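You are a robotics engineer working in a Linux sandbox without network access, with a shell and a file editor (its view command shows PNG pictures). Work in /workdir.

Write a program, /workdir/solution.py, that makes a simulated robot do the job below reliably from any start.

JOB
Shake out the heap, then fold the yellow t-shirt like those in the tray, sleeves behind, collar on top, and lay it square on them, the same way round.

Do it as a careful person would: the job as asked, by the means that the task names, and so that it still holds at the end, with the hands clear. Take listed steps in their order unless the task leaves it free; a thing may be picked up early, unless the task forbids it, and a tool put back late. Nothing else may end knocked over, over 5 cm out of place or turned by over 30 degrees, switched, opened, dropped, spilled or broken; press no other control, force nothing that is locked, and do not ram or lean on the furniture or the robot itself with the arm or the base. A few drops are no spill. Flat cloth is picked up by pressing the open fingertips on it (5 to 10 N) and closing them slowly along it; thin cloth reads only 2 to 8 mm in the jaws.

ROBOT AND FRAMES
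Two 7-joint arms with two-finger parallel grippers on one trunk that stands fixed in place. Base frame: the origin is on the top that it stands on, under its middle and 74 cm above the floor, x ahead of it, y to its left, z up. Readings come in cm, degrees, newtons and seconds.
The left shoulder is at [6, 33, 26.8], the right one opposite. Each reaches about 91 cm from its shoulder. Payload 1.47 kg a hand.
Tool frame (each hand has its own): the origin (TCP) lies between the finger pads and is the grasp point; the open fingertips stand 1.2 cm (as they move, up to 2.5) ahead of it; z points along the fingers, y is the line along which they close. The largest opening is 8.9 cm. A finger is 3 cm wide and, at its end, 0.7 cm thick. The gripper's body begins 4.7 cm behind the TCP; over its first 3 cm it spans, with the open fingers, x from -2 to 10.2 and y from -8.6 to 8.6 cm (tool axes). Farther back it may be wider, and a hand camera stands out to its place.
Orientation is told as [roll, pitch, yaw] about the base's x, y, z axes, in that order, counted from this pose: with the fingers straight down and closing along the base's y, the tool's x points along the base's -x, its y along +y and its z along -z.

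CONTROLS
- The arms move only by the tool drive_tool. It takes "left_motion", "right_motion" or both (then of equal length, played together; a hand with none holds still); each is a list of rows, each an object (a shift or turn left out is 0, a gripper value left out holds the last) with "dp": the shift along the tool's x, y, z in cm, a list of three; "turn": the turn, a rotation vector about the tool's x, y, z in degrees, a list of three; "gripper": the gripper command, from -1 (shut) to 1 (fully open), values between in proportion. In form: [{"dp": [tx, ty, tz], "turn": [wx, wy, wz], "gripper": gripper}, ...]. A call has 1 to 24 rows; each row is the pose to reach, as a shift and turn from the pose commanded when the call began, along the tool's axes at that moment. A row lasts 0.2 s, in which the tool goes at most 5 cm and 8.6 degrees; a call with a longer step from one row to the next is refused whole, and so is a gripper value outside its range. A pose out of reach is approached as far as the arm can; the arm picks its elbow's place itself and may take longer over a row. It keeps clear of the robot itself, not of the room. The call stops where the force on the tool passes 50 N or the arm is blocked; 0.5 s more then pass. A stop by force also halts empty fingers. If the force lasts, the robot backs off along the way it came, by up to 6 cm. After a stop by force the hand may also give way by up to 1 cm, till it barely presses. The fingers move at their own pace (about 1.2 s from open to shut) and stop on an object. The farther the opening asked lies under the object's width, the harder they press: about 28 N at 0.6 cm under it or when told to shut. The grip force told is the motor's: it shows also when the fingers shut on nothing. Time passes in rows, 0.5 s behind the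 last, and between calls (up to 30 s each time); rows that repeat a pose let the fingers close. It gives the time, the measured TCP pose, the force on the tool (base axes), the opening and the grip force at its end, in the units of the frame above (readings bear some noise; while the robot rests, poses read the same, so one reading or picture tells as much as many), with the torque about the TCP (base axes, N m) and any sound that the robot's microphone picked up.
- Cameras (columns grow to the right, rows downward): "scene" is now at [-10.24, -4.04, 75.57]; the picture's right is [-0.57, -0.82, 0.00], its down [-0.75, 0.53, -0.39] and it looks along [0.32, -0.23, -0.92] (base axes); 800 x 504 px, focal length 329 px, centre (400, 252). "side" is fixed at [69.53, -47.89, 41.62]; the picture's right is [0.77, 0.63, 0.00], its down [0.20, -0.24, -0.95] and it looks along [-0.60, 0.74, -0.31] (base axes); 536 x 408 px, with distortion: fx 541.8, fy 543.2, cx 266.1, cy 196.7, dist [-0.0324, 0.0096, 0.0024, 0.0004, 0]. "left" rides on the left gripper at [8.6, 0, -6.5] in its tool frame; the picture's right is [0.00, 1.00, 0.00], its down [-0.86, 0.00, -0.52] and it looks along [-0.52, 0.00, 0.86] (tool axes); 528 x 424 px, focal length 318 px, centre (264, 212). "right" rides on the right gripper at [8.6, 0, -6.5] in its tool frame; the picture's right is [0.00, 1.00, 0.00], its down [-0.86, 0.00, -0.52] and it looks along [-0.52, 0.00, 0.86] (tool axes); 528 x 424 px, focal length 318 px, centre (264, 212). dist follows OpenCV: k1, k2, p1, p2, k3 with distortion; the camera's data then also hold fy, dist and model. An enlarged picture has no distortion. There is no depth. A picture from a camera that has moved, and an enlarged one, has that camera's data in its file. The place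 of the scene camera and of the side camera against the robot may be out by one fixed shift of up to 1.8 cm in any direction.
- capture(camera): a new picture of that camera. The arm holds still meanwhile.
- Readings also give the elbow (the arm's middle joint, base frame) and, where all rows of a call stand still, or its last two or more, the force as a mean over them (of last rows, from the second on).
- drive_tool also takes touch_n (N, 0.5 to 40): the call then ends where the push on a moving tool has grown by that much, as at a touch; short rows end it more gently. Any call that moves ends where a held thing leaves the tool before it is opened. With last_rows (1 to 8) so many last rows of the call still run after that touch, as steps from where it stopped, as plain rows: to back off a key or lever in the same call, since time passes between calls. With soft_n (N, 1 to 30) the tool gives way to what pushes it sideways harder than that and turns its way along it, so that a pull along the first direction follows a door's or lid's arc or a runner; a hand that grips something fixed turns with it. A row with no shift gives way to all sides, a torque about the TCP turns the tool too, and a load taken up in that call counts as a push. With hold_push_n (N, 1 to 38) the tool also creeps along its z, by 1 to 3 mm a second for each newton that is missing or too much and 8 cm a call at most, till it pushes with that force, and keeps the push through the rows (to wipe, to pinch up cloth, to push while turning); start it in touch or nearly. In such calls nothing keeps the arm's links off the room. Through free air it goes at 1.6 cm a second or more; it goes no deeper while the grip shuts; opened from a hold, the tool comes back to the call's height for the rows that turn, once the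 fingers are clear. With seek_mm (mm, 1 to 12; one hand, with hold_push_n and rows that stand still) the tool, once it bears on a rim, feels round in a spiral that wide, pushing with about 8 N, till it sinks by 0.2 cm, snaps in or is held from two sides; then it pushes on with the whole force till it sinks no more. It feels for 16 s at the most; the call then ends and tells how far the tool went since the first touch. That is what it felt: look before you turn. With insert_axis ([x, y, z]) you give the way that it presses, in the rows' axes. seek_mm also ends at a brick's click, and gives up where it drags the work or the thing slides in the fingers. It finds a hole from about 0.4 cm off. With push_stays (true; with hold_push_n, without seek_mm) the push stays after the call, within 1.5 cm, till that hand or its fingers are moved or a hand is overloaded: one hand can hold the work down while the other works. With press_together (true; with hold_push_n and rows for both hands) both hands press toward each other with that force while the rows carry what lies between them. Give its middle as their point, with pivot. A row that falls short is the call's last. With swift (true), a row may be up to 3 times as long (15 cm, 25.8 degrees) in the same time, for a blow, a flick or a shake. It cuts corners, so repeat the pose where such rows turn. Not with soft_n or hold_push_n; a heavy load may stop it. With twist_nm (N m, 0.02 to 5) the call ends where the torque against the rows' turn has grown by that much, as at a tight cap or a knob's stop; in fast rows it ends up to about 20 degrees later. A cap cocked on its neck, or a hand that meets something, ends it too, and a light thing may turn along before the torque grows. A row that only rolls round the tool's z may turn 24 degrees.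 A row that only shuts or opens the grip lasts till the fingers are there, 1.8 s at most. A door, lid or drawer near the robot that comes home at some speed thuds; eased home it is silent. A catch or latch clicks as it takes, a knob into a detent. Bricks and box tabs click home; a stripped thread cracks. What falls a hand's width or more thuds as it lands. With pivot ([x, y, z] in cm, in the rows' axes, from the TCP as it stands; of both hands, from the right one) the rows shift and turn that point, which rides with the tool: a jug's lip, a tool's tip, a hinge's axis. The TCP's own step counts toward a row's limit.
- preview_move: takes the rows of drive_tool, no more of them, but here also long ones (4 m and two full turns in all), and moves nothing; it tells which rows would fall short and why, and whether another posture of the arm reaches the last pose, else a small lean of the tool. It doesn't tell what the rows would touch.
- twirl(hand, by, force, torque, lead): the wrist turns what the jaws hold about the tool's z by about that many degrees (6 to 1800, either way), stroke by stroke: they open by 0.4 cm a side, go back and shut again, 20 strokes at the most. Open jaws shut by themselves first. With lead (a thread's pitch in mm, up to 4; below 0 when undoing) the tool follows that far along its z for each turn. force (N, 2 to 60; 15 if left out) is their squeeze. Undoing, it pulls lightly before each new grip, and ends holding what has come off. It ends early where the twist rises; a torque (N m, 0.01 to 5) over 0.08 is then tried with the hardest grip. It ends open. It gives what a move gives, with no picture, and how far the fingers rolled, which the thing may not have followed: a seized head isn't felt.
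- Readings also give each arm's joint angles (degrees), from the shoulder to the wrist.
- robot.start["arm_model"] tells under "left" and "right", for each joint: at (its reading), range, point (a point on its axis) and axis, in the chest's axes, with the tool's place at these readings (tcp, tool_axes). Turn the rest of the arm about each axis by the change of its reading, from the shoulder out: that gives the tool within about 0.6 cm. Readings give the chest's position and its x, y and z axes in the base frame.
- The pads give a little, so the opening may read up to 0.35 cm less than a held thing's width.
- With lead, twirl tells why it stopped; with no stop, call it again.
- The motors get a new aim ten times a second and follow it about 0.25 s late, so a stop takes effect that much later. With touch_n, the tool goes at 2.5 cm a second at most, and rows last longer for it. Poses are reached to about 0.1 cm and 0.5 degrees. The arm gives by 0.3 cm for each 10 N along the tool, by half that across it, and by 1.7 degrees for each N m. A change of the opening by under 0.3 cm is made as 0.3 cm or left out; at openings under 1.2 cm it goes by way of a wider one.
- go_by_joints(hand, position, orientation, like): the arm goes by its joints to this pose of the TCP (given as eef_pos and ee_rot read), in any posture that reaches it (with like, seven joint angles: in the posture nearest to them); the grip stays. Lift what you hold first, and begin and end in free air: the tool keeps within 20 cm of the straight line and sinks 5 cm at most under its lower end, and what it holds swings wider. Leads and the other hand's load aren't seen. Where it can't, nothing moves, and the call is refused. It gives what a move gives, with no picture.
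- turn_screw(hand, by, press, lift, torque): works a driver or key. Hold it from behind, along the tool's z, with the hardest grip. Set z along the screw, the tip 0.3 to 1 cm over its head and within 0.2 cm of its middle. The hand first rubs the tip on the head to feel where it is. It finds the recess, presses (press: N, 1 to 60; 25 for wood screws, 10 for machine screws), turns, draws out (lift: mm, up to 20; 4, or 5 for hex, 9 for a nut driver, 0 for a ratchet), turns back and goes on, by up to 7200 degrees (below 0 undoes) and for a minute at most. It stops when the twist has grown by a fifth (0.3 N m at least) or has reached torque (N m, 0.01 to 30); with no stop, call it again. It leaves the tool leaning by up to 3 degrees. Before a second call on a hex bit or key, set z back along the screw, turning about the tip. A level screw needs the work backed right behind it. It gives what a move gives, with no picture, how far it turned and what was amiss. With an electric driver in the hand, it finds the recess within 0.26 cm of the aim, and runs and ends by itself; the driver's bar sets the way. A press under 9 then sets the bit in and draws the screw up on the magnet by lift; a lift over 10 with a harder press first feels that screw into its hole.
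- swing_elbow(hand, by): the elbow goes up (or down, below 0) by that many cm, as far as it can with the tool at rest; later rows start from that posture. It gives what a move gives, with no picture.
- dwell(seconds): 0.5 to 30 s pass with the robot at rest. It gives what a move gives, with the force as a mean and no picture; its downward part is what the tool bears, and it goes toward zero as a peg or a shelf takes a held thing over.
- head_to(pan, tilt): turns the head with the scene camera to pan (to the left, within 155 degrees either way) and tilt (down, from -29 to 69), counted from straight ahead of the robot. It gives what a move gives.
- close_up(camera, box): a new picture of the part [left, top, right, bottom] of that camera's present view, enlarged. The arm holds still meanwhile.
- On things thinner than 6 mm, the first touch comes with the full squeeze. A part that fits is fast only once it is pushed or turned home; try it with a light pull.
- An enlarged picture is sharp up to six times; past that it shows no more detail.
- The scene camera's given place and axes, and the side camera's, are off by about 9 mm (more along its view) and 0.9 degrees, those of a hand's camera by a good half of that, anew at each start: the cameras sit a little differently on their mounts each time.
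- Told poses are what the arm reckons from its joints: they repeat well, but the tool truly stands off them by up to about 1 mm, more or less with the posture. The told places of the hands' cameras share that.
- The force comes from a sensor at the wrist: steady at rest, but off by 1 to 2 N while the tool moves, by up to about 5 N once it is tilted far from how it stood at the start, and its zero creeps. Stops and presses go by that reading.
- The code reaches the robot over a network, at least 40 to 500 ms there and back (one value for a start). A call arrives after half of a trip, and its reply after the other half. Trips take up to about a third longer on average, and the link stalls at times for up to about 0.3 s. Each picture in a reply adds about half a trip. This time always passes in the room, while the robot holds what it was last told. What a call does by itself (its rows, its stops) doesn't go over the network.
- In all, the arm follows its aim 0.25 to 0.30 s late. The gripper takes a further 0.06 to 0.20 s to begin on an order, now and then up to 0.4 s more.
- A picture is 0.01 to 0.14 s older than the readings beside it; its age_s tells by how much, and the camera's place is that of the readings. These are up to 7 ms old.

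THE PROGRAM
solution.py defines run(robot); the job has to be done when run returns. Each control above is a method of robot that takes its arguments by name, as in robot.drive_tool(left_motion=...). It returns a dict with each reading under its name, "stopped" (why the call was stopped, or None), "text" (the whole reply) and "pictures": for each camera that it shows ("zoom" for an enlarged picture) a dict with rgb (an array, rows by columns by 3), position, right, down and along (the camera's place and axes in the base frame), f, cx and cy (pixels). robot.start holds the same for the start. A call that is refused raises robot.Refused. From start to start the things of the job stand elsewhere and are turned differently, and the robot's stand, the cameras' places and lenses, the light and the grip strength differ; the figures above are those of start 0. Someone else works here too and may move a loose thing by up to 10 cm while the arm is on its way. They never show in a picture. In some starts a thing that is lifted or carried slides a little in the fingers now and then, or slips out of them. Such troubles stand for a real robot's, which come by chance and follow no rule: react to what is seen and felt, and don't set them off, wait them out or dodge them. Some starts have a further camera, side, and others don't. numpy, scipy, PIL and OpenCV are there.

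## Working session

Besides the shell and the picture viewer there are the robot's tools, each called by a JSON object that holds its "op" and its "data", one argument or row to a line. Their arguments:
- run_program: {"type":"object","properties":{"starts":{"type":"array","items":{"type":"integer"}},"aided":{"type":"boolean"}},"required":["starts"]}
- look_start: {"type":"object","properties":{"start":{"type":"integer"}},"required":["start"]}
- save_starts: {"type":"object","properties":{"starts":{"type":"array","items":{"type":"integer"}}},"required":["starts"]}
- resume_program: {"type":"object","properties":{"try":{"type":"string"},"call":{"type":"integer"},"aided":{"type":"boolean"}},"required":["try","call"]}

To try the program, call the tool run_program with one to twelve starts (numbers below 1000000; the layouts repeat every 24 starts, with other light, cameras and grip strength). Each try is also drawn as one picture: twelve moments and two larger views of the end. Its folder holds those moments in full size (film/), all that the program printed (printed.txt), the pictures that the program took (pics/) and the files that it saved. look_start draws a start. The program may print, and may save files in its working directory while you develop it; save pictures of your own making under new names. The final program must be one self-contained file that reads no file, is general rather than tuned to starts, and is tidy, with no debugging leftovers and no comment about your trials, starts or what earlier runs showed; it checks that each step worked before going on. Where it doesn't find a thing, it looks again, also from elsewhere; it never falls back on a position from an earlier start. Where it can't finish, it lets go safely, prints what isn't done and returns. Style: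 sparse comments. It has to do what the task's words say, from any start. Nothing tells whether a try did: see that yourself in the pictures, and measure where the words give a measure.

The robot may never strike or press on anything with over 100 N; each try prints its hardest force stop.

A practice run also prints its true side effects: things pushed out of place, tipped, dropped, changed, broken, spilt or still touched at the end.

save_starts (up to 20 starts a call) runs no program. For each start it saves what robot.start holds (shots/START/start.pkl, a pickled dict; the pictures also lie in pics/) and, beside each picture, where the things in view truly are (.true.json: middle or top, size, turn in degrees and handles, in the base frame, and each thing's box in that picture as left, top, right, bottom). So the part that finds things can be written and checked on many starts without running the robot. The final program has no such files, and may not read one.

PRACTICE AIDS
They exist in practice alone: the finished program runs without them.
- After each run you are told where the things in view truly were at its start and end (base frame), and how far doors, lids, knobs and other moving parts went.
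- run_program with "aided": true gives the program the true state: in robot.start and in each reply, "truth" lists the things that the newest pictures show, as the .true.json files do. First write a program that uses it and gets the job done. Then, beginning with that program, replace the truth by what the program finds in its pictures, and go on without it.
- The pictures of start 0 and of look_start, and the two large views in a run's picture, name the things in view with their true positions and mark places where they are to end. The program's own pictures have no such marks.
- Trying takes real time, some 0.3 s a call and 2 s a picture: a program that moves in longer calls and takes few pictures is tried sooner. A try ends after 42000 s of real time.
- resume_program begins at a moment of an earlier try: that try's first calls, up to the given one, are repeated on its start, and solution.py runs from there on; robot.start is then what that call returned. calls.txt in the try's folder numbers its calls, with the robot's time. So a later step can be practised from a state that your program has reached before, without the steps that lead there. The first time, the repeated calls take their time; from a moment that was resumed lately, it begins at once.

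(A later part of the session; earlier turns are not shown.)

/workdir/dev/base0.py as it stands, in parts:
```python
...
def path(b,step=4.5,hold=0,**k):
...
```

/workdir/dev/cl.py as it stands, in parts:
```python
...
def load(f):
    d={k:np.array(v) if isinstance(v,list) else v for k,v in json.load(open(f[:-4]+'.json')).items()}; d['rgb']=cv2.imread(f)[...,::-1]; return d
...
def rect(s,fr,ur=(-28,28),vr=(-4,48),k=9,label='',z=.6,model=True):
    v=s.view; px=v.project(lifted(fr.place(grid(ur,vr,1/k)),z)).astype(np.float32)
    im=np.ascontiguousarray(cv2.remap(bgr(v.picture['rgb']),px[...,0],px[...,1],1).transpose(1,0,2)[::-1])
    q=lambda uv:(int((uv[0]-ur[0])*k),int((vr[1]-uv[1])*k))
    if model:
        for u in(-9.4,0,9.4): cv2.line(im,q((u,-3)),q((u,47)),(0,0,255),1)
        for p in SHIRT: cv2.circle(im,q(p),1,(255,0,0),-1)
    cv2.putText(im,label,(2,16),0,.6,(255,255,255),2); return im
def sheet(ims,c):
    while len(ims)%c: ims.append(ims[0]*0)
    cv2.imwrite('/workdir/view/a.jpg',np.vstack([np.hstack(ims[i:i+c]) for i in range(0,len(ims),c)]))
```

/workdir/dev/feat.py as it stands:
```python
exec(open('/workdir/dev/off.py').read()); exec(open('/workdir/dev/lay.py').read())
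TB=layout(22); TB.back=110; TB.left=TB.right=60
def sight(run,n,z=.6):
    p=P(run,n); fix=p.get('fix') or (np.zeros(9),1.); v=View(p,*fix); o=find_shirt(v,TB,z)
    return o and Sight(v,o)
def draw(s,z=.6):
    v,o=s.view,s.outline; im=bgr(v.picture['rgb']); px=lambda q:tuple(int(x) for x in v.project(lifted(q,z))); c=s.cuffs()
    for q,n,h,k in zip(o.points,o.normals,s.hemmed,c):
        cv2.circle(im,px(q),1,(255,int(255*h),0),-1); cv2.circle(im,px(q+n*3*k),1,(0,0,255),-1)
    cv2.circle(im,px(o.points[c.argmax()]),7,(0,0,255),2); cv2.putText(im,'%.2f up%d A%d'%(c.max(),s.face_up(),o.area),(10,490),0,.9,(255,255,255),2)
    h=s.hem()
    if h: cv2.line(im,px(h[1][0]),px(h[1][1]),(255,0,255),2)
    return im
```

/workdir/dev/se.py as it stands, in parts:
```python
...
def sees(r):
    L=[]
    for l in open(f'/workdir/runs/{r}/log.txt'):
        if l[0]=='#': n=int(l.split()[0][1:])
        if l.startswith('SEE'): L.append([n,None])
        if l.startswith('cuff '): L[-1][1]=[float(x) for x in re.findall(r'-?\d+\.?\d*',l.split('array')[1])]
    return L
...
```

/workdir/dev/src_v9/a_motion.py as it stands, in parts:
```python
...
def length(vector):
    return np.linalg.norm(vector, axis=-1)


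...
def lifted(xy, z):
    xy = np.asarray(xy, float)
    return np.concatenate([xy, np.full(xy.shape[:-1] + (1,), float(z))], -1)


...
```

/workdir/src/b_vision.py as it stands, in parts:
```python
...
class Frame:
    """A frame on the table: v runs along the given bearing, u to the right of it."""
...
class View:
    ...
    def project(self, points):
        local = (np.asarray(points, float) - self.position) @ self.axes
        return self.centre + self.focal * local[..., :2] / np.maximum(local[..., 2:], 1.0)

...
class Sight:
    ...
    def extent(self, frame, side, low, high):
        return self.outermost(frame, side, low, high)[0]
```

```bash
cd /workdir; cat > dev/ft4.py <<'EOF'
exec(open('/workdir/dev/cl.py').read())
np.set_printoptions(precision=2)
F=pickle.load(open('/tmp/ft3.pkl','rb'))
for f in F: f['lab']=np.min([length(f['pts']-c[:2]) for c in f['corners'][2:]],0)
G=[f for f in F if f['again'] and f['cuff'] and f['k']!=1]
T=[f for f in F if f['cuff'] and f['k']==1]
H=[f for f in F if not f['again'] and f['cuff'] and f['k']==0]
K=[f for f in F if not f['again'] and f['cuff'] and f['k']>=2]
print(len(G),len(T),len(H),len(K))
for nm,fn in(('old',lambda f:f['old']),('new',lambda f:f['old']*f['sl'])):
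    print(nm,[round(np.mean([f['lab'][fn(f).argmax()]<7.5 for f in X]),2) for X in(G,T,H,K)])
    for X,n in zip((G,T,H,K),'GTHK'):
        ok=[fn(f).max() for f in X if f['lab'][fn(f).argmax()]<7.5]; bad=[fn(f).max() for f in X if f['lab'][fn(f).argmax()]>=7.5]
        print(' ',n,'ok',np.percentile(ok,(0,10,25,50,75,100)) if ok else '','bad',np.percentile(bad,(0,50,75,90,100)) if bad else '')
print('shift in standard heaps',np.sort([length(f['pts'][f['old'].argmax()]-f['pts'][(f['old']*f['sl']).argmax()]) for f in H])[-25:])
hv=[(f['hv'],max(np.min([length(e-c[:2]) for c in f['corners'][:2]]) for e in f['hends']),f['again'],f['r'],f['n']) for f in F if f['hv'] is not None]
print('true hems',np.sort([h[0] for h in hv if h[1]<3.5])[-15:]); print('other',[(round(h[0],2),round(h[1],1),h[2]) for h in hv if h[1]>=3.5])
EOF
python3 dev/ft4.py
```

```text
159 169 135 205
old [np.float64(0.35), np.float64(0.85), np.float64(0.96), np.float64(0.74)]
  G ok [0.2  0.43 0.55 0.81 0.95 1.1 ] bad [0.26 0.54 0.65 0.81 1.03]
  T ok [0.21 0.44 0.77 0.97 0.98 1.02] bad [0.29 0.54 0.75 0.91 1.02]
  H ok [0.35 0.71 0.96 0.98 0.99 1.05] bad [0.37 0.66 0.7  0.77 0.84]
  K ok [0.23 0.35 0.5  0.74 0.87 1.12] bad [0.25 0.34 0.42 0.72 0.92]
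new [np.float64(0.42), np.float64(0.85), np.float64(0.98), np.float64(0.86)]
  G ok [0.11 0.22 0.53 0.76 0.91 1.1 ] bad [0.08 0.44 0.56 0.64 0.87]
  T ok [0.08 0.32 0.56 0.62 0.67 0.94] bad [0.11 0.35 0.48 0.69 0.92]
  H ok [0.13 0.49 0.64 0.69 0.74 1.05] bad [0.34 0.36 0.36 0.36 0.36]
  K ok [0.1  0.21 0.32 0.54 0.8  1.12] bad [0.15 0.36 0.42 0.55 0.8 ]
shift in standard heaps [ 0.93  0.93  0.94  0.94  0.97  1.15  1.17  1.17  5.35  5.54  5.55 19.57 21.12 22.01 23.65 23.68 23.74 23.78 23.79 23.89 30.02 39.07 41.82 43.17 43.26]
true hems [0.11 0.11 0.11 0.13 0.2  0.23 0.25 0.26 0.27 0.3  0.35 0.38 0.44 0.54 0.61]
other [(np.float32(0.88), np.float64(31.6), False), (np.float32(0.04), np.float64(5.1), False), (np.float32(0.55), np.float64(29.8), False), (np.float32(0.68), np.float64(29.2), False), (np.float32(0.02), np.float64(5.3), False), (np.float32(0.01), np.float64(4.0), True), (np.float32(0.02), np.float64(6.2), False), (np.float32(0.01), np.float64(6.3), False), (np.float32(0.01), np.float64(6.3), False), (np.float32(0.0), np.float64(5.5), False), (np.float32(0.32), np.float64(20.9), True), (np.float32(0.29), np.float64(20.9), True), (np.float32(0.28), np.float64(20.9), True), (np.float32(0.29), np.float64(20.9), True), (np.float32(0.0), np.float64(20.0), True), (np.float32(0.0), np.float64(19.8), True), (np.float32(0.0), np.float64(19.7), True), (np.float32(0.0), np.float64(20.0), True), (np.float32(0.0), np.float64(19.9), True), (np.float32(0.0), np.float64(7.8), True), (np.float32(0.55), np.float64(7.5), False), (np.float32(1.0), np.float64(34.0), False), (np.float32(0.15), np.float64(22.0), False), (np.float32(0.81), np.float64(20.6), True), (np.float32(0.0), np.float64(7.8), True), (np.float32(0.34), np.float64(5.0), True), (np.float32(0.83), np.float64(10.4), True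), (np.float32(0.84), np.float64(13.2), True), (np.float32(1.0), np.float64(14.1), True), (np.float32(1.0), np.float64(14.9), True), (np.float32(1.0), np.float64(14.8), True), (np.float32(1.0), np.float64(14.9), True), (np.float32(1.0), np.float64(15.0), True), (np.float32(1.0), np.float64(15.0), True), (np.float32(1.0), np.float64(15.1), True), (np.float32(1.0), np.float64(15.3), True), (np.float32(1.0), np.float64(15.4), True), (np.float32(1.0), np.float64(15.7), True), (np.float32(0.14), np.float64(4.9), True), (np.float32(0.09), np.float64(4.0), True), (np.float32(0.11), np.float64(4.3), True), (np.float32(0.84), np.float64(8.9), True), (np.float32(0.0), np.float64(3.6), False), (np.float32(0.0), np.float64(3.5), False), (np.float32(0.27), np.float64(10.4), True), (np.float32(0.01), np.float64(10.5), True), (np.float32(0.99), np.float64(10.2), True), (np.float32(1.0), np.float64(15.4), True), (np.float32(1.0), np.float64(15.5), True), (np.float32(1.0), np.float64(15.8), True), (np.float32(1.0), np.float64(15.5), True), (np.float32(1.0), np.float64(15.4), True), (np.float32(1.0), np.float64(15.1), True), (np.float32(1.0), np.float64(15.3), True), (np.float32(1.0), np.float64(15.4), True), (np.float32(1.0), np.float64(15.3), True), (np.float32(1.0), np.float64(15.1), True), (np.float32(1.0), np.float64(14.9), True), (np.float32(1.0), np.float64(14.8), True), (np.float32(1.0), np.float64(14.7), True), (np.float32(0.52), np.float64(3.6), True), (np.float32(0.53), np.float64(3.7), True), (np.float32(1.0), np.float64(15.1), True), (np.float32(1.0), np.float64(15.1), True), (np.float32(0.03), np.float64(26.2), True), (np.float32(1.0), np.float64(14.3), True), (np.float32(1.0), np.float64(14.9), True), (np.float32(1.0), np.float64(15.2), True), (np.float32(0.98), np.float64(15.3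), True), (np.float32(0.9), np.float64(14.0), True), (np.float32(0.99), np.float64(13.2), True), (np.float32(0.36), np.float64(12.9), True), (np.float32(0.15), np.float64(13.3), True), (np.float32(0.11), np.float64(13.1), True), (np.float32(0.18), np.float64(13.2), True), (np.float32(0.19), np.float64(13.2), True), (np.float32(0.91), np.float64(12.0), True), (np.float32(0.56), np.float64(11.5), True), (np.float32(0.56), np.float64(11.4), True), (np.float32(1.0), np.float64(11.0), True), (np.float32(1.0), np.float64(11.6), True), (np.float32(1.0), np.float64(11.5), True), (np.float32(1.0), np.float64(11.0), True), (np.float32(1.0), np.float64(11.3), True), (np.float32(1.0), np.float64(11.0), True), (np.float32(1.0), np.float64(10.7), True), (np.float32(1.0), np.float64(11.0), True), (np.float32(1.0), np.float64(11.3), True), (np.float32(1.0), np.float64(11.3), True), (np.float32(1.0), np.float64(11.1), True), (np.float32(1.0), np.float64(11.4), True), (np.float32(0.38), np.float64(11.5), True), (np.float32(0.39), np.float64(11.6), True), (np.float32(1.0), np.float64(11.4), True), (np.float32(1.0), np.float64(11.1), True), (np.float32(1.0), np.float64(11.4), True), (np.float32(1.0), np.float64(11.3), True), (np.float32(1.0), np.float64(11.6), True), (np.float32(1.0), np.float64(11.7), True), (np.float32(1.0), np.float64(11.5), True), (np.float32(1.0), np.float64(11.7), True), (np.float32(1.0), np.float64(11.5), True), (np.float32(1.0), np.float64(11.6), True), (np.float32(1.0), np.float64(11.6), True), (np.float32(1.0), np.float64(11.5), True), (np.float32(1.0), np.float64(11.5), True), (np.float32(1.0), np.float64(11.2), True), (np.float32(0.53), np.float64(37.0), True), (np.float32(0.0), np.float64(4.5), True), (np.float32(0.83), np.float64(18.9), True), (np.float32(0.61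), np.float64(18.8), True)]
```

```bash
cd /workdir; cat >> dev/ft4.py <<'EOF'
print('-----')
ims=[]
def dr(f,lab):
    s=sight(f['r'],f['n']); v=s.view; im=bgr(v.picture['rgb']).copy(); px=lambda q:tuple(int(x) for x in v.project(lifted(q,.6)))
    cv2.circle(im,px(f['pts'][f['old'].argmax()]),12,(255,0,0),3); cv2.circle(im,px(f['pts'][(f['old']*f['sl']).argmax()]),16,(0,0,255),3)
    if f['hends'] is not None: cv2.line(im,px(f['hends'][0]),px(f['hends'][1]),(255,0,255),2)
    cv2.putText(im,lab,(5,30),0,.9,(255,255,255),2); return cv2.resize(im,(480,302))
for f in H:
    a,b=f['old'].argmax(),(f['old']*f['sl']).argmax()
    if length(f['pts'][a]-f['pts'][b])>3: ims.append(dr(f,'%s:%d %.2f %.2f'%(f['r'],f['n'],f['old'][a],f['old'][b])))
for f in F:
    if f['hv'] is not None and f['hv']>.19 and max(np.min([length(e-c[:2]) for c in f['corners'][:2]]) for e in f['hends'])<3.5: ims.append(dr(f,'%s:%d hv %.2f'%(f['r'],f['n'],f['hv'])))
sheet(ims,4)
EOF
python3 dev/ft4.py | tail -1
```

```text
-----
```

View /workdir/view/a.jpg

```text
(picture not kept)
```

```bash
cd /workdir; grep -n -B12 -m3 "^cuff" runs/051_start505/log.txt | cut -c1-200 | tail -30; cat > dev/ft5.py <<'EOF'
exec(open('/workdir/dev/cl.py').read())
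np.set_printoptions(precision=2)
F=pickle.load(open('/tmp/ft3.pkl','rb'))
import functools
@functools.lru_cache(None)
def hands(r):
    out={};cur={}
    for l in open(f'/workdir/runs/{r}/log.txt'):
        if l[0]=='#': n=int(l.split()[0][1:]); out[n]=dict(cur)
        m=re.match(r'\s+([lr]) \[([^\]]*)\] \[[^\]]*\] \[[^\]]*\] (\S+)',l)
        if m: cur[m[1]]=(np.array([float(x) for x in m[2].split(',')]),float(m[3]))
    return out
for f in F:
    f['lab']=np.min([length(f['pts']-c[:2]) for c in f['corners'][2:]],0); f['rad']=length(f['pts']-f['centre']).max()
    h=[p for p,w in hands(f['r'])[f['n']].values() if w<1 and p[2]<12]; f['held']=h[0][:2] if len(h)==1 else None
H=[f for f in F if f['cuff'] and f['k']==0]
print('radius first sights',np.sort([f['rad'] for f in H if f['n']<32])[[0,-1]],'later',np.sort([f['rad'] for f in H if f['n']>100]))
T=[f for f in F if f['cuff'] and f['k']==1 and f['held'] is not None and f['r']>'035']
ims=[]
def dr(f,a,b,lab):
    s=sight(f['r'],f['n']); v=s.view; im=bgr(v.picture['rgb']).copy(); px=lambda q:tuple(int(x) for x in v.project(lifted(q,.6)))
    cv2.circle(im,px(a),12,(255,0,0),3); cv2.circle(im,px(b),16,(0,0,255),3)
    cv2.putText(im,lab,(5,30),0,.9,(255,255,255),2); return cv2.resize(im,(480,302))
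print(len(T))
for f in T:
    new=f['old']*f['sl']*(length(f['pts']-f['held'])>22); p=np.array(f['cuff'][-1][1][1:3]); b=new.argmax()
    if length(f['pts'][b]-p)>4 and new[b]>.4: ims.append(dr(f,p,f['pts'][b],'%s:%d %.2f %.2f'%(f['r'],f['n'],f['cuff'][-1][1][0],new[b])))
sheet(ims,4); print(len(ims))
EOF
python3 dev/ft5.py
```

```text
48-pile [-21.1 -22.4] 99.91562649231109 [18.9 22.9]
49-table 46.5 84.5 44.0 41.5 place [-24.    7.5] 186.0
50-STAGE shake_out
51-#29 head_to [] {'pan': 155.0, 'tilt': 69.0} T49 t 47.3  
52-#30 capture [] {'camera': 'scene'} T50 t None  
53-#31 head_to [] {'pan': -155.0, 'tilt': 69.0} T53 t 52.2  
54-#32 capture [] {'camera': 'scene'} T53 t None  
55-#33 head_to [] {'pan': 0.0, 'tilt': 62.0} T55 t 55.3  
56-#34 capture [] {'camera': 'scene'} T56 t None  
57-#35 close_up [] {'camera': 'scene', 'box': [361, 253, 608, 408]} T57 t None  
58-SEE
59-hem None False
60:cuff left 1.004770359669821 (array([24.4, -8.1]), array([0.6, 0.8]))
61:cuff right 1.004770359669821 (array([24.4, -8.1]), array([0.6, 0.8]))
--
68-#39 capture [] {'camera': 'scene'} T63 t None  
69-#40 close_up [] {'camera': 'scene', 'box': [471, 160, 617, 251]} T64 t None  
70-#41 drive_tool [6] {'swift': True} T66 t 65.8  
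71-     r [51.95, -10.48, 16.19] [-30.6, 18.2, -152.5] [-0.2, -0.8, -0.1] 0.0 19.3 [ 18   8  -3 124  48  49 -51]
72-#42 capture [] {'camera': 'scene'} T67 t None  
73-#43 close_up [] {'camera': 'scene', 'box': [371, 83, 516, 175]} T67 t None  
74-calib [0.017, 0.168, -0.093, 0.242, 0.021, 0.275, -0.57, 0.411, -0.302] 6 0.04670487682082076
75-#44 drive_tool [8] {'swift': True} T70 t 69.2  
76-     r [30.18, -49.96, 23.75] [-0.2, -0.2, 144.8] [-0.5, -0.5, 0.2] 2.99 0.1 [-16 -37 -16 147 -10  70  10]
77-#45 capture [] {'camera': 'scene'} T71 t None  
78-#46 close_up [] {'camera': 'scene', 'box': [361, 253, 607, 408]} T71 t None  
79-SEE
80:cuff right 1.0034392002489816 (array([23.9, -8.4]), array([0.6, 0.8]))
radius first sights [12.29 13.16] later [12.44 13.81 13.95 14.89 14.92 15.97 16.45 16.68 16.7  16.7  16.75 16.81 16.81 16.84 16.91 16.98 16.99 16.99 17.   17.01 17.02 17.07 17.09 17.12 17.12 17.18 17.46 17.54 17.87 18.01 18.01 18.01 18.03
 18.03 18.07 18.12 18.12 18.12 18.12 18.12 18.12 18.13 18.14 18.14 18.15 18.15 18.18 18.27 18.32 18.46 18.48 18.52 18.53 18.54 18.55 18.56 18.57 18.58 18.63 18.69 18.7  18.71 18.72 18.72 18.72 18.73
 18.73 18.73 18.74 18.75 18.75 18.75 18.75 18.75 18.76 18.76 18.76 18.77 18.77 18.77 18.77 18.78 18.79 18.79 18.8  19.85 20.86 20.95 21.84 22.05 22.66 22.75 22.79 22.83 23.12 23.85 24.07 24.12 24.14
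 24.16 24.48 24.5  24.51 24.71 24.87 24.97 25.04 25.36 25.37 25.39 26.28 26.43 26.47 26.69 26.7  26.83 27.11 27.34 29.36 29.6  29.62]
50
4
```

View /workdir/view/a.jpg

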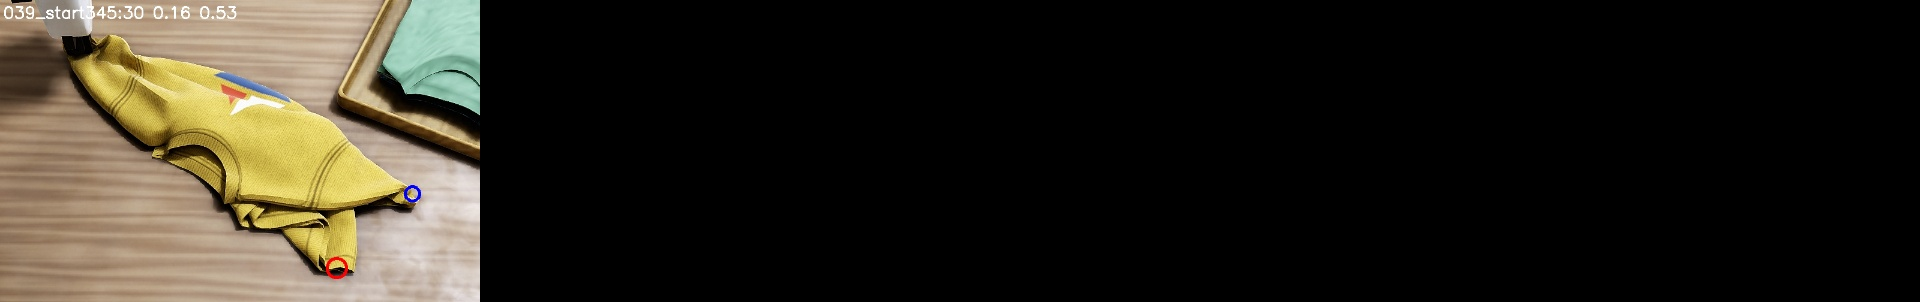

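```bash
cd /workdir; sed -i "s/if f\['cuff'\] and f\['k'\]==1 and f\['held'\]/if f['cuff'] and f['held']/; s/new\[b\]>.4: ims/new[b]>.55: ims/; s/^print('radius.*//" dev/ft5.py; python3 dev/ft5.py
```

```text
253
48
```

View /workdir/view/a.jpg

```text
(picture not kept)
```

```bash
cd /workdir; python3 - <<'EOF'
exec(open('/workdir/dev/cl.py').read())
F=pickle.load(open('/tmp/ft3.pkl','rb'))
first={}
for f in F: first.setdefault(f['r'],f)
print(np.sort([length(f['pts']-f['centre']).max() for f in first.values() if f['r']>'03' and f['n']<45]))
seen=set()
print('after restart',[round(length(f['pts']-f['centre']).max(),1) for f in F if f['again'] and f['r'] not in seen and not seen.add(f['r'])])
EOF
cat dev/pk.py; python3 dev/pk.py 051 | head -40;  python3 dev/pk.py 050 | head -20
```

```text
[12.3 12.3 12.4 12.4 12.4 12.4 12.4 12.4 12.4 12.4 12.4 12.4 12.4 12.4 12.4 12.4 12.4 12.4 12.4 12.4 12.4 12.4 12.4 12.4 12.4 12.4 12.4 12.4 12.5 12.5 12.5 12.5 12.5 12.5 12.5 12.5 12.5 12.5 12.5
 12.5 12.5 12.5 12.5 12.5 12.5 12.5 12.5 12.5 12.5 12.5 12.5 12.5 12.5 12.5 12.5 12.5 12.5 12.5 12.5 12.5 12.5 12.5 12.5 12.5 12.5 12.5 12.5 12.5 12.5 12.5 12.5 12.5 12.5 12.5 12.5 12.5 12.5 12.5
 12.5 12.5 12.5 12.5 12.5 12.5 12.5 12.5 12.6 12.6 12.6 12.9 12.9 13.  13.  13.  13.1 13.2]
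after restart [np.float64(14.0), np.float64(18.7), np.float64(17.0), np.float64(17.2), np.float64(18.1), np.float64(17.9), np.float64(24.3), np.float64(17.0), np.float64(22.4), np.float64(16.0), np.float64(16.8), np.float64(17.5), np.float64(13.8), np.float64(18.3), np.float64(18.6), np.float64(18.2), np.float64(19.4), np.float64(17.5), np.float64(18.3), np.float64(19.8)]
# packet measures on the table against the final ones
exec(open('/workdir/dev/cl.py').read())
def nums(l): return [float(x) for x in re.findall(r'-?\d+\.?\d*(?:e-?\d+)?',l)]
for pre in sys.argv[1:]:
  for d in sorted(glob.glob('/workdir/runs/'+pre+'*')):
    r=os.path.basename(d); fit=pk=None
    if not os.path.exists(d+'/log.txt'): continue
    for l in open(d+'/log.txt'):
        if l[0]=='#': n=int(l.split()[0][1:])
        if l.startswith('fit '): fit=nums(l)
        if l.startswith('packet '): last=nums(l)
        if l.startswith('stack end'): pk=last; F=fit
        if l.startswith('pile '): x=nums(l); PF=Frame(x[:2],x[2]); PS=np.array(x[3:5])
        if l.startswith('edges') and pk:
            class Pl: frame=PF; size=PS
            q=sight(r,n,6.4).on_pile(Pl); L=PF.local(q.outline.points); e=(np.array([-L.min(0),L.max(0)])-PS/2).ravel()
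            ex=np.array(F[-8:]).reshape(2,4)
            print(r[:3],r[9:],'strip',ex[0],ex[1],'| pk %.1fx%.1f %.2f %.1f'%tuple(pk[3:7]),'| end',e,'skew %4.1f'%wrap(q.frame.angle-PF.angle),q.size,'%.2f %.1f c%.1f'%(q.fill,q.jut(),q.collar_offset()))
051 504 strip [8.  8.3 8.3 8.3] [ 8.3  9.6 10.2 10.6] | pk 19.1x21.4 0.93 0.4 | end [ 0.1  0.6 -0.2  0.1] skew  0.8 [18.8 23.6] 0.86 0.5 c0.8
051 505 strip [ 9.2  9.8 10.1 10.1] [8.5 8.4 8.1 7.8] | pk 18.5x22.0 0.92 0.4 | end [ 0.3  0.5 -0.3 -0.8] skew  1.1 [18.9 22.5] 0.87 0.5 c0.8
051 505 strip [7.4 8.8 9.6 9.9] [8.7 8.8 8.6 8.9] | pk 19.0x20.8 0.93 0.2 | end [-0.5  1.2  0.3 -2.2] skew -1.2 [18.9 22.1] 0.89 0.3 c0.2
051 506 strip [7.9 8.4 8.4 8.5] [ 8.5 10.2 11.  10.9] | pk 19.6x21.3 0.92 0.2 | end [ 0.6  0.5 -0.4 -0.2] skew  3.4 [18.9 22.9] 0.85 0.5 c0.2
051 507 strip [ 8.7  9.4 10.1 10.2] [9.  9.3 9.5 9.7] | pk 20.1x21.5 0.93 0.2 | end [ 0.3 -0.6  0.9  0.5] skew -0.7 [20.2 23.2] 0.88 0.5 c0.5
051 507 strip [8.9 9.7 9.9 9.9] [9.  8.9 8.6 8.5] | pk 19.0x21.9 0.93 0.1 | end [-0.1 -1.4  0.2  0.4] skew  0.4 [19.2 22.2] 0.90 0.4 c0.2
051 508 strip [8.9 9.1 8.9 8.9] [10.   9.4  9.5  9.5] | pk 20.1x21.1 0.89 1.2 | end [ 0.1  0.1 -0.5  0.4] skew  5.9 [18.5 23.7] 0.85 1.5 c0.0
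051 509 strip [8.5 8.8 8.8 8.8] [9.4 9.3 9.3 9.8] | pk 19.0x21.3 0.92 0.3 | end [-0.4  0.7  0.7 -1. ] skew  0.8 [19.3 22.4] 0.88 0.6 c0.0
051 509 strip [8.2 8.3 8.7 8.8] [8.5 9.3 9.4 9.4] | pk 18.5x22.1 0.91 0.4 | end [-0.3  0.  -0.3 -0.9] skew -2.2 [18.4 21.8] 0.88 1.2 c0.0
051 511 strip [7.6 8.5 8.7 8.8] [8.4 8.8 9.  8.8] | pk 17.9x21.8 0.94 0.2 | end [-0.7  0.3 -0.  -0.8] skew -0.8 [18.2 22.4] 0.90 0.3 c0.2
051 511 strip [8.1 8.2 8.5 8.6] [ 8.3 10.1 10.7 10.7] | pk 19.4x22.0 0.91 0.1 | end [ 0.1  0.7 -0.6 -1.8] skew -0.0 [18.4 21.8] 0.89 0.3 c0.0
051 512 strip [8.8 9.1 9.1 9. ] [9.8 9.6 9.6 9.4] | pk 19.3x21.5 0.93 0.3 | end [-0.5  1.3  1.2 -1.9] skew -1.9 [19.7 22.7] 0.84 0.5 c0.5
051 517 strip [8.5 8.9 9.  8.8] [ 8.5  8.4  9.2 10. ] | pk 18.8x22.6 0.88 0.5 | end [ 1.   1.3 -1.9 -1.9] skew  2.9 [18.  21.8] 0.85 1.0 c0.0
051 517 strip [8.  8.4 8.4 8.4] [ 8.4 10.2 10.6 10.8] | pk 19.3x21.7 0.93 0.3 | end [-0.2  0.3 -0.1 -0.9] skew -1.3 [18.7 22.3] 0.88 0.4 c0.8
051 521 strip [8.4 9.1 9.3 9.6] [ 8.4  9.7 10.4 10.5] | pk 20.2x21.4 0.90 0.1 | end [0.7 0.1 0.4 0. ] skew -1.8 [20.2 23. ] 0.86 1.2 c0.5
051 523 strip [9.1 9.7 9.5 9.2] [8.7 8.8 8.9 9.4] | pk 18.7x22.2 0.89 0.2 | end [ 0.3  0.6 -0.5  0.5] skew  4.5 [18.7 23.5] 0.85 0.6 c0.2
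051 526 strip [ 9.7 10.3 10.5 10.5] [8.  8.8 9.  9.3] | pk 20.0x22.1 0.91 0.3 | end [ 0.3  1.3  0.3 -0.8] skew -2.0 [19.4 23.1] 0.89 0.4 c0.2
050 480 strip [8.4 8.7 8.7 8.3] [9.3 9.2 8.9 9.4] | pk 18.2x22.5 0.93 0.2 | end [-0.8 -0.6 -0.2  1.1] skew  0.7 [18.  23.3] 0.91 0.3 c0.2
050 481 strip [9.  9.1 8.7 8.5] [8.9 9.  8.6 8.9] | pk 17.8x21.7 0.94 0.1 | end [-0.4  0.6 -0.9 -1.2] skew  0.7 [17.5 22.3] 0.90 0.7 c0.2
050 482 strip [8.7 9.1 9.  8.9] [8.4 8.4 8.7 9.8] | pk 19.0x21.6 0.91 0.7 | end [ 0.5  0.7 -1.4  0.5] skew  7.7 [17.6 23.5] 0.88 1.0 c0.2
050 484 strip [8.2 8.7 8.7 8.5] [7.9 7.9 8.4 9. ] | pk 18.2x21.7 0.93 0.3 | end [-0.3  0.9 -0.8  0. ] skew -1.8 [18.  23.7] 0.83 1.3 c0.5
050 485 strip [8.2 8.5 8.6 8.5] [9.  9.2 9.  8.9] | pk 18.4x22.2 0.91 0.5 | end [-0.2  0.6 -1.2 -2. ] skew  2.4 [17.8 20.9] 0.89 0.8 c0.8
050 487 strip [8.1 8.4 8.6 8.6] [8.9 9.  9.  8.7] | pk 18.4x22.0 0.94 0.2 | end [-0.2  0.9  0.  -0.6] skew  0.4 [18.9 23.1] 0.86 0.3 c0.2
050 488 strip [8.3 8.5 8.9 9. ] [8.6 8.5 8.7 9.1] | pk 18.4x22.0 0.91 0.5 | end [-0.6  0.9  0.1 -0.1] skew -3.6 [18.3 23.8] 0.85 1.1 c0.5
050 493 strip [9.1 9.2 9.3 9.4] [9.4 9.1 8.5 8.6] | pk 18.3x21.9 0.94 0.2 | end [-0.2  0.5 -0.6 -1.4] skew  3.3 [17.9 21.7] 0.90 0.5 c2.2
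050 497 strip [8.3 8.3 8.1 8. ] [9.2 9.1 9.2 9.4] | pk 19.2x21.7 0.89 0.4 | end [ 1.   0.1 -0.4  1.1] skew  4.7 [19.4 24.2] 0.84 0.6 c1.5
050 499 strip [9.3 9.3 8.5 8. ] [ 9.3  9.  10.5 10.5] | pk 19.0x22.8 0.87 0.3 | end [ 0.7  0.2 -0.4 -0.7] skew  1.8 [19.1 22.7] 0.88 0.6 c1.8
050 502 strip [9.1 9.7 9.7 9.6] [7.6 7.7 9.2 8.3] | pk 19.1x23.3 0.86 0.6 | end [-0.4 -0.4  0.3 -0. ] skew -0.6 [18.6 22.7] 0.84 1.2 c0.2
050 503 strip [8.3 8.8 8.9 8.9] [ 9.4  9.1  9.2 10.4] | pk 19.7x22.1 0.90 0.2 | end [ 1.3  0.  -0.3 -0.5] skew  1.2 [20.  22.1] 0.85 1.2 c1.2
```

```bash
cd /workdir; cat > dev/hc2.py <<'EOF'
exec(open('/workdir/dev/cl.py').read())
def nums(l): return [float(x) for x in re.findall(r'-?\d+\.?\d*(?:e-?\d+)?',l)]
R=[]
for pre in sys.argv[1:]:
  for d in sorted(glob.glob('/workdir/runs/'+pre+'*')):
    r=os.path.basename(d); st=''
    if not os.path.exists(d+'/log.txt'): continue
    for l in open(d+'/log.txt'):
        if l[0]=='#': n=int(l.split()[0][1:])
        if l.startswith('STAGE'): st=l.split()[1]
        if l.startswith('fit ') and st=='fold_sides':
            x=nums(l); fr=Frame(x[:2],x[2]); s=sight(r,n)
            for side in(-1,1):
                if s.extent(fr,side,24,44)<12.4:
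                    h,w=s.extent(fr,side,0,8),s.extent(fr,side,15,22); R.append((h-w,h,w,r,n,side,s,fr))
R.sort(key=lambda x:-x[0]); print(len(R)); print([round(x[0],2) for x in R[:40]])
sheet([rect(x[6],x[7],(-18,18),(-4,47),7,'%s:%d %d %.1f %.1f'%(x[3][:3]+x[3][9:],x[4],x[5],x[1],x[2]),model=False) for x in R[:21]],7)
EOF
python3 dev/hc2.py 045 050 051
```

```text
174
[2.69, 2.59, 2.06, 1.75, 1.3, 0.89, 0.77, 0.72, 0.65, 0.58, 0.57, 0.57, 0.49, 0.49, 0.42, 0.37, 0.35, 0.33, 0.32, 0.25, 0.24, 0.21, 0.21, 0.2, 0.19, 0.18, 0.17, 0.16, 0.14, 0.14, 0.14, 0.13, 0.12, 0.12, 0.11, 0.1, 0.09, 0.08, 0.08, 0.05]
```

View /workdir/view/a.jpg

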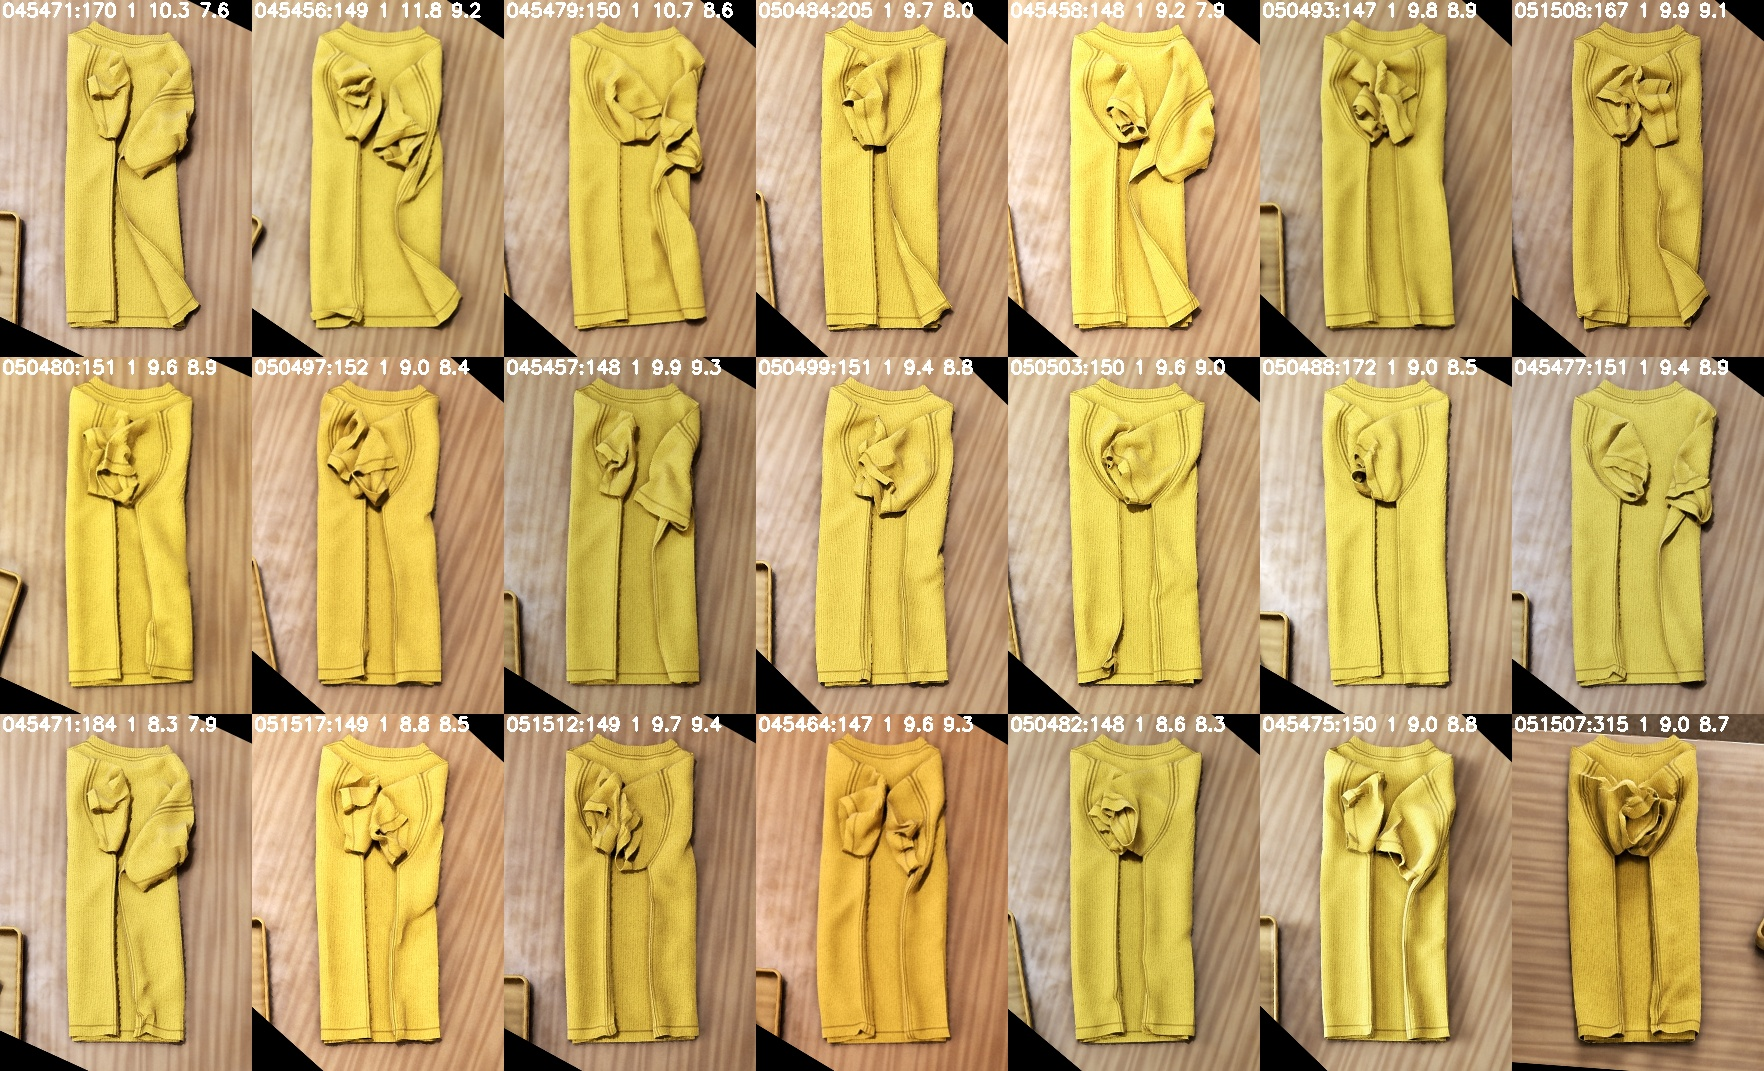

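```bash
cd /workdir; sed -i 's/h,w=s.extent(fr,side,0,8),s.extent(fr,side,15,22)/h,w=s.extent(fr,side,0,8),s.extent(fr,side,8,11)/; s/R\[:21\]/R[:14]/' dev/hc2.py; python3 dev/hc2.py 043 045 050 051
```

```text
222
[2.62, 2.09, 1.72, 1.62, 1.45, 1.15, 0.56, 0.52, 0.42, 0.34, 0.33, 0.33, 0.33, 0.29, 0.27, 0.21, 0.2, 0.2, 0.2, 0.18, 0.14, 0.14, 0.14, 0.13, 0.12, 0.11, 0.11, 0.1, 0.1, 0.1, 0.08, 0.07, 0.06, 0.05, 0.05, 0.03, 0.02, 0.01, 0.01, 0.01]
```

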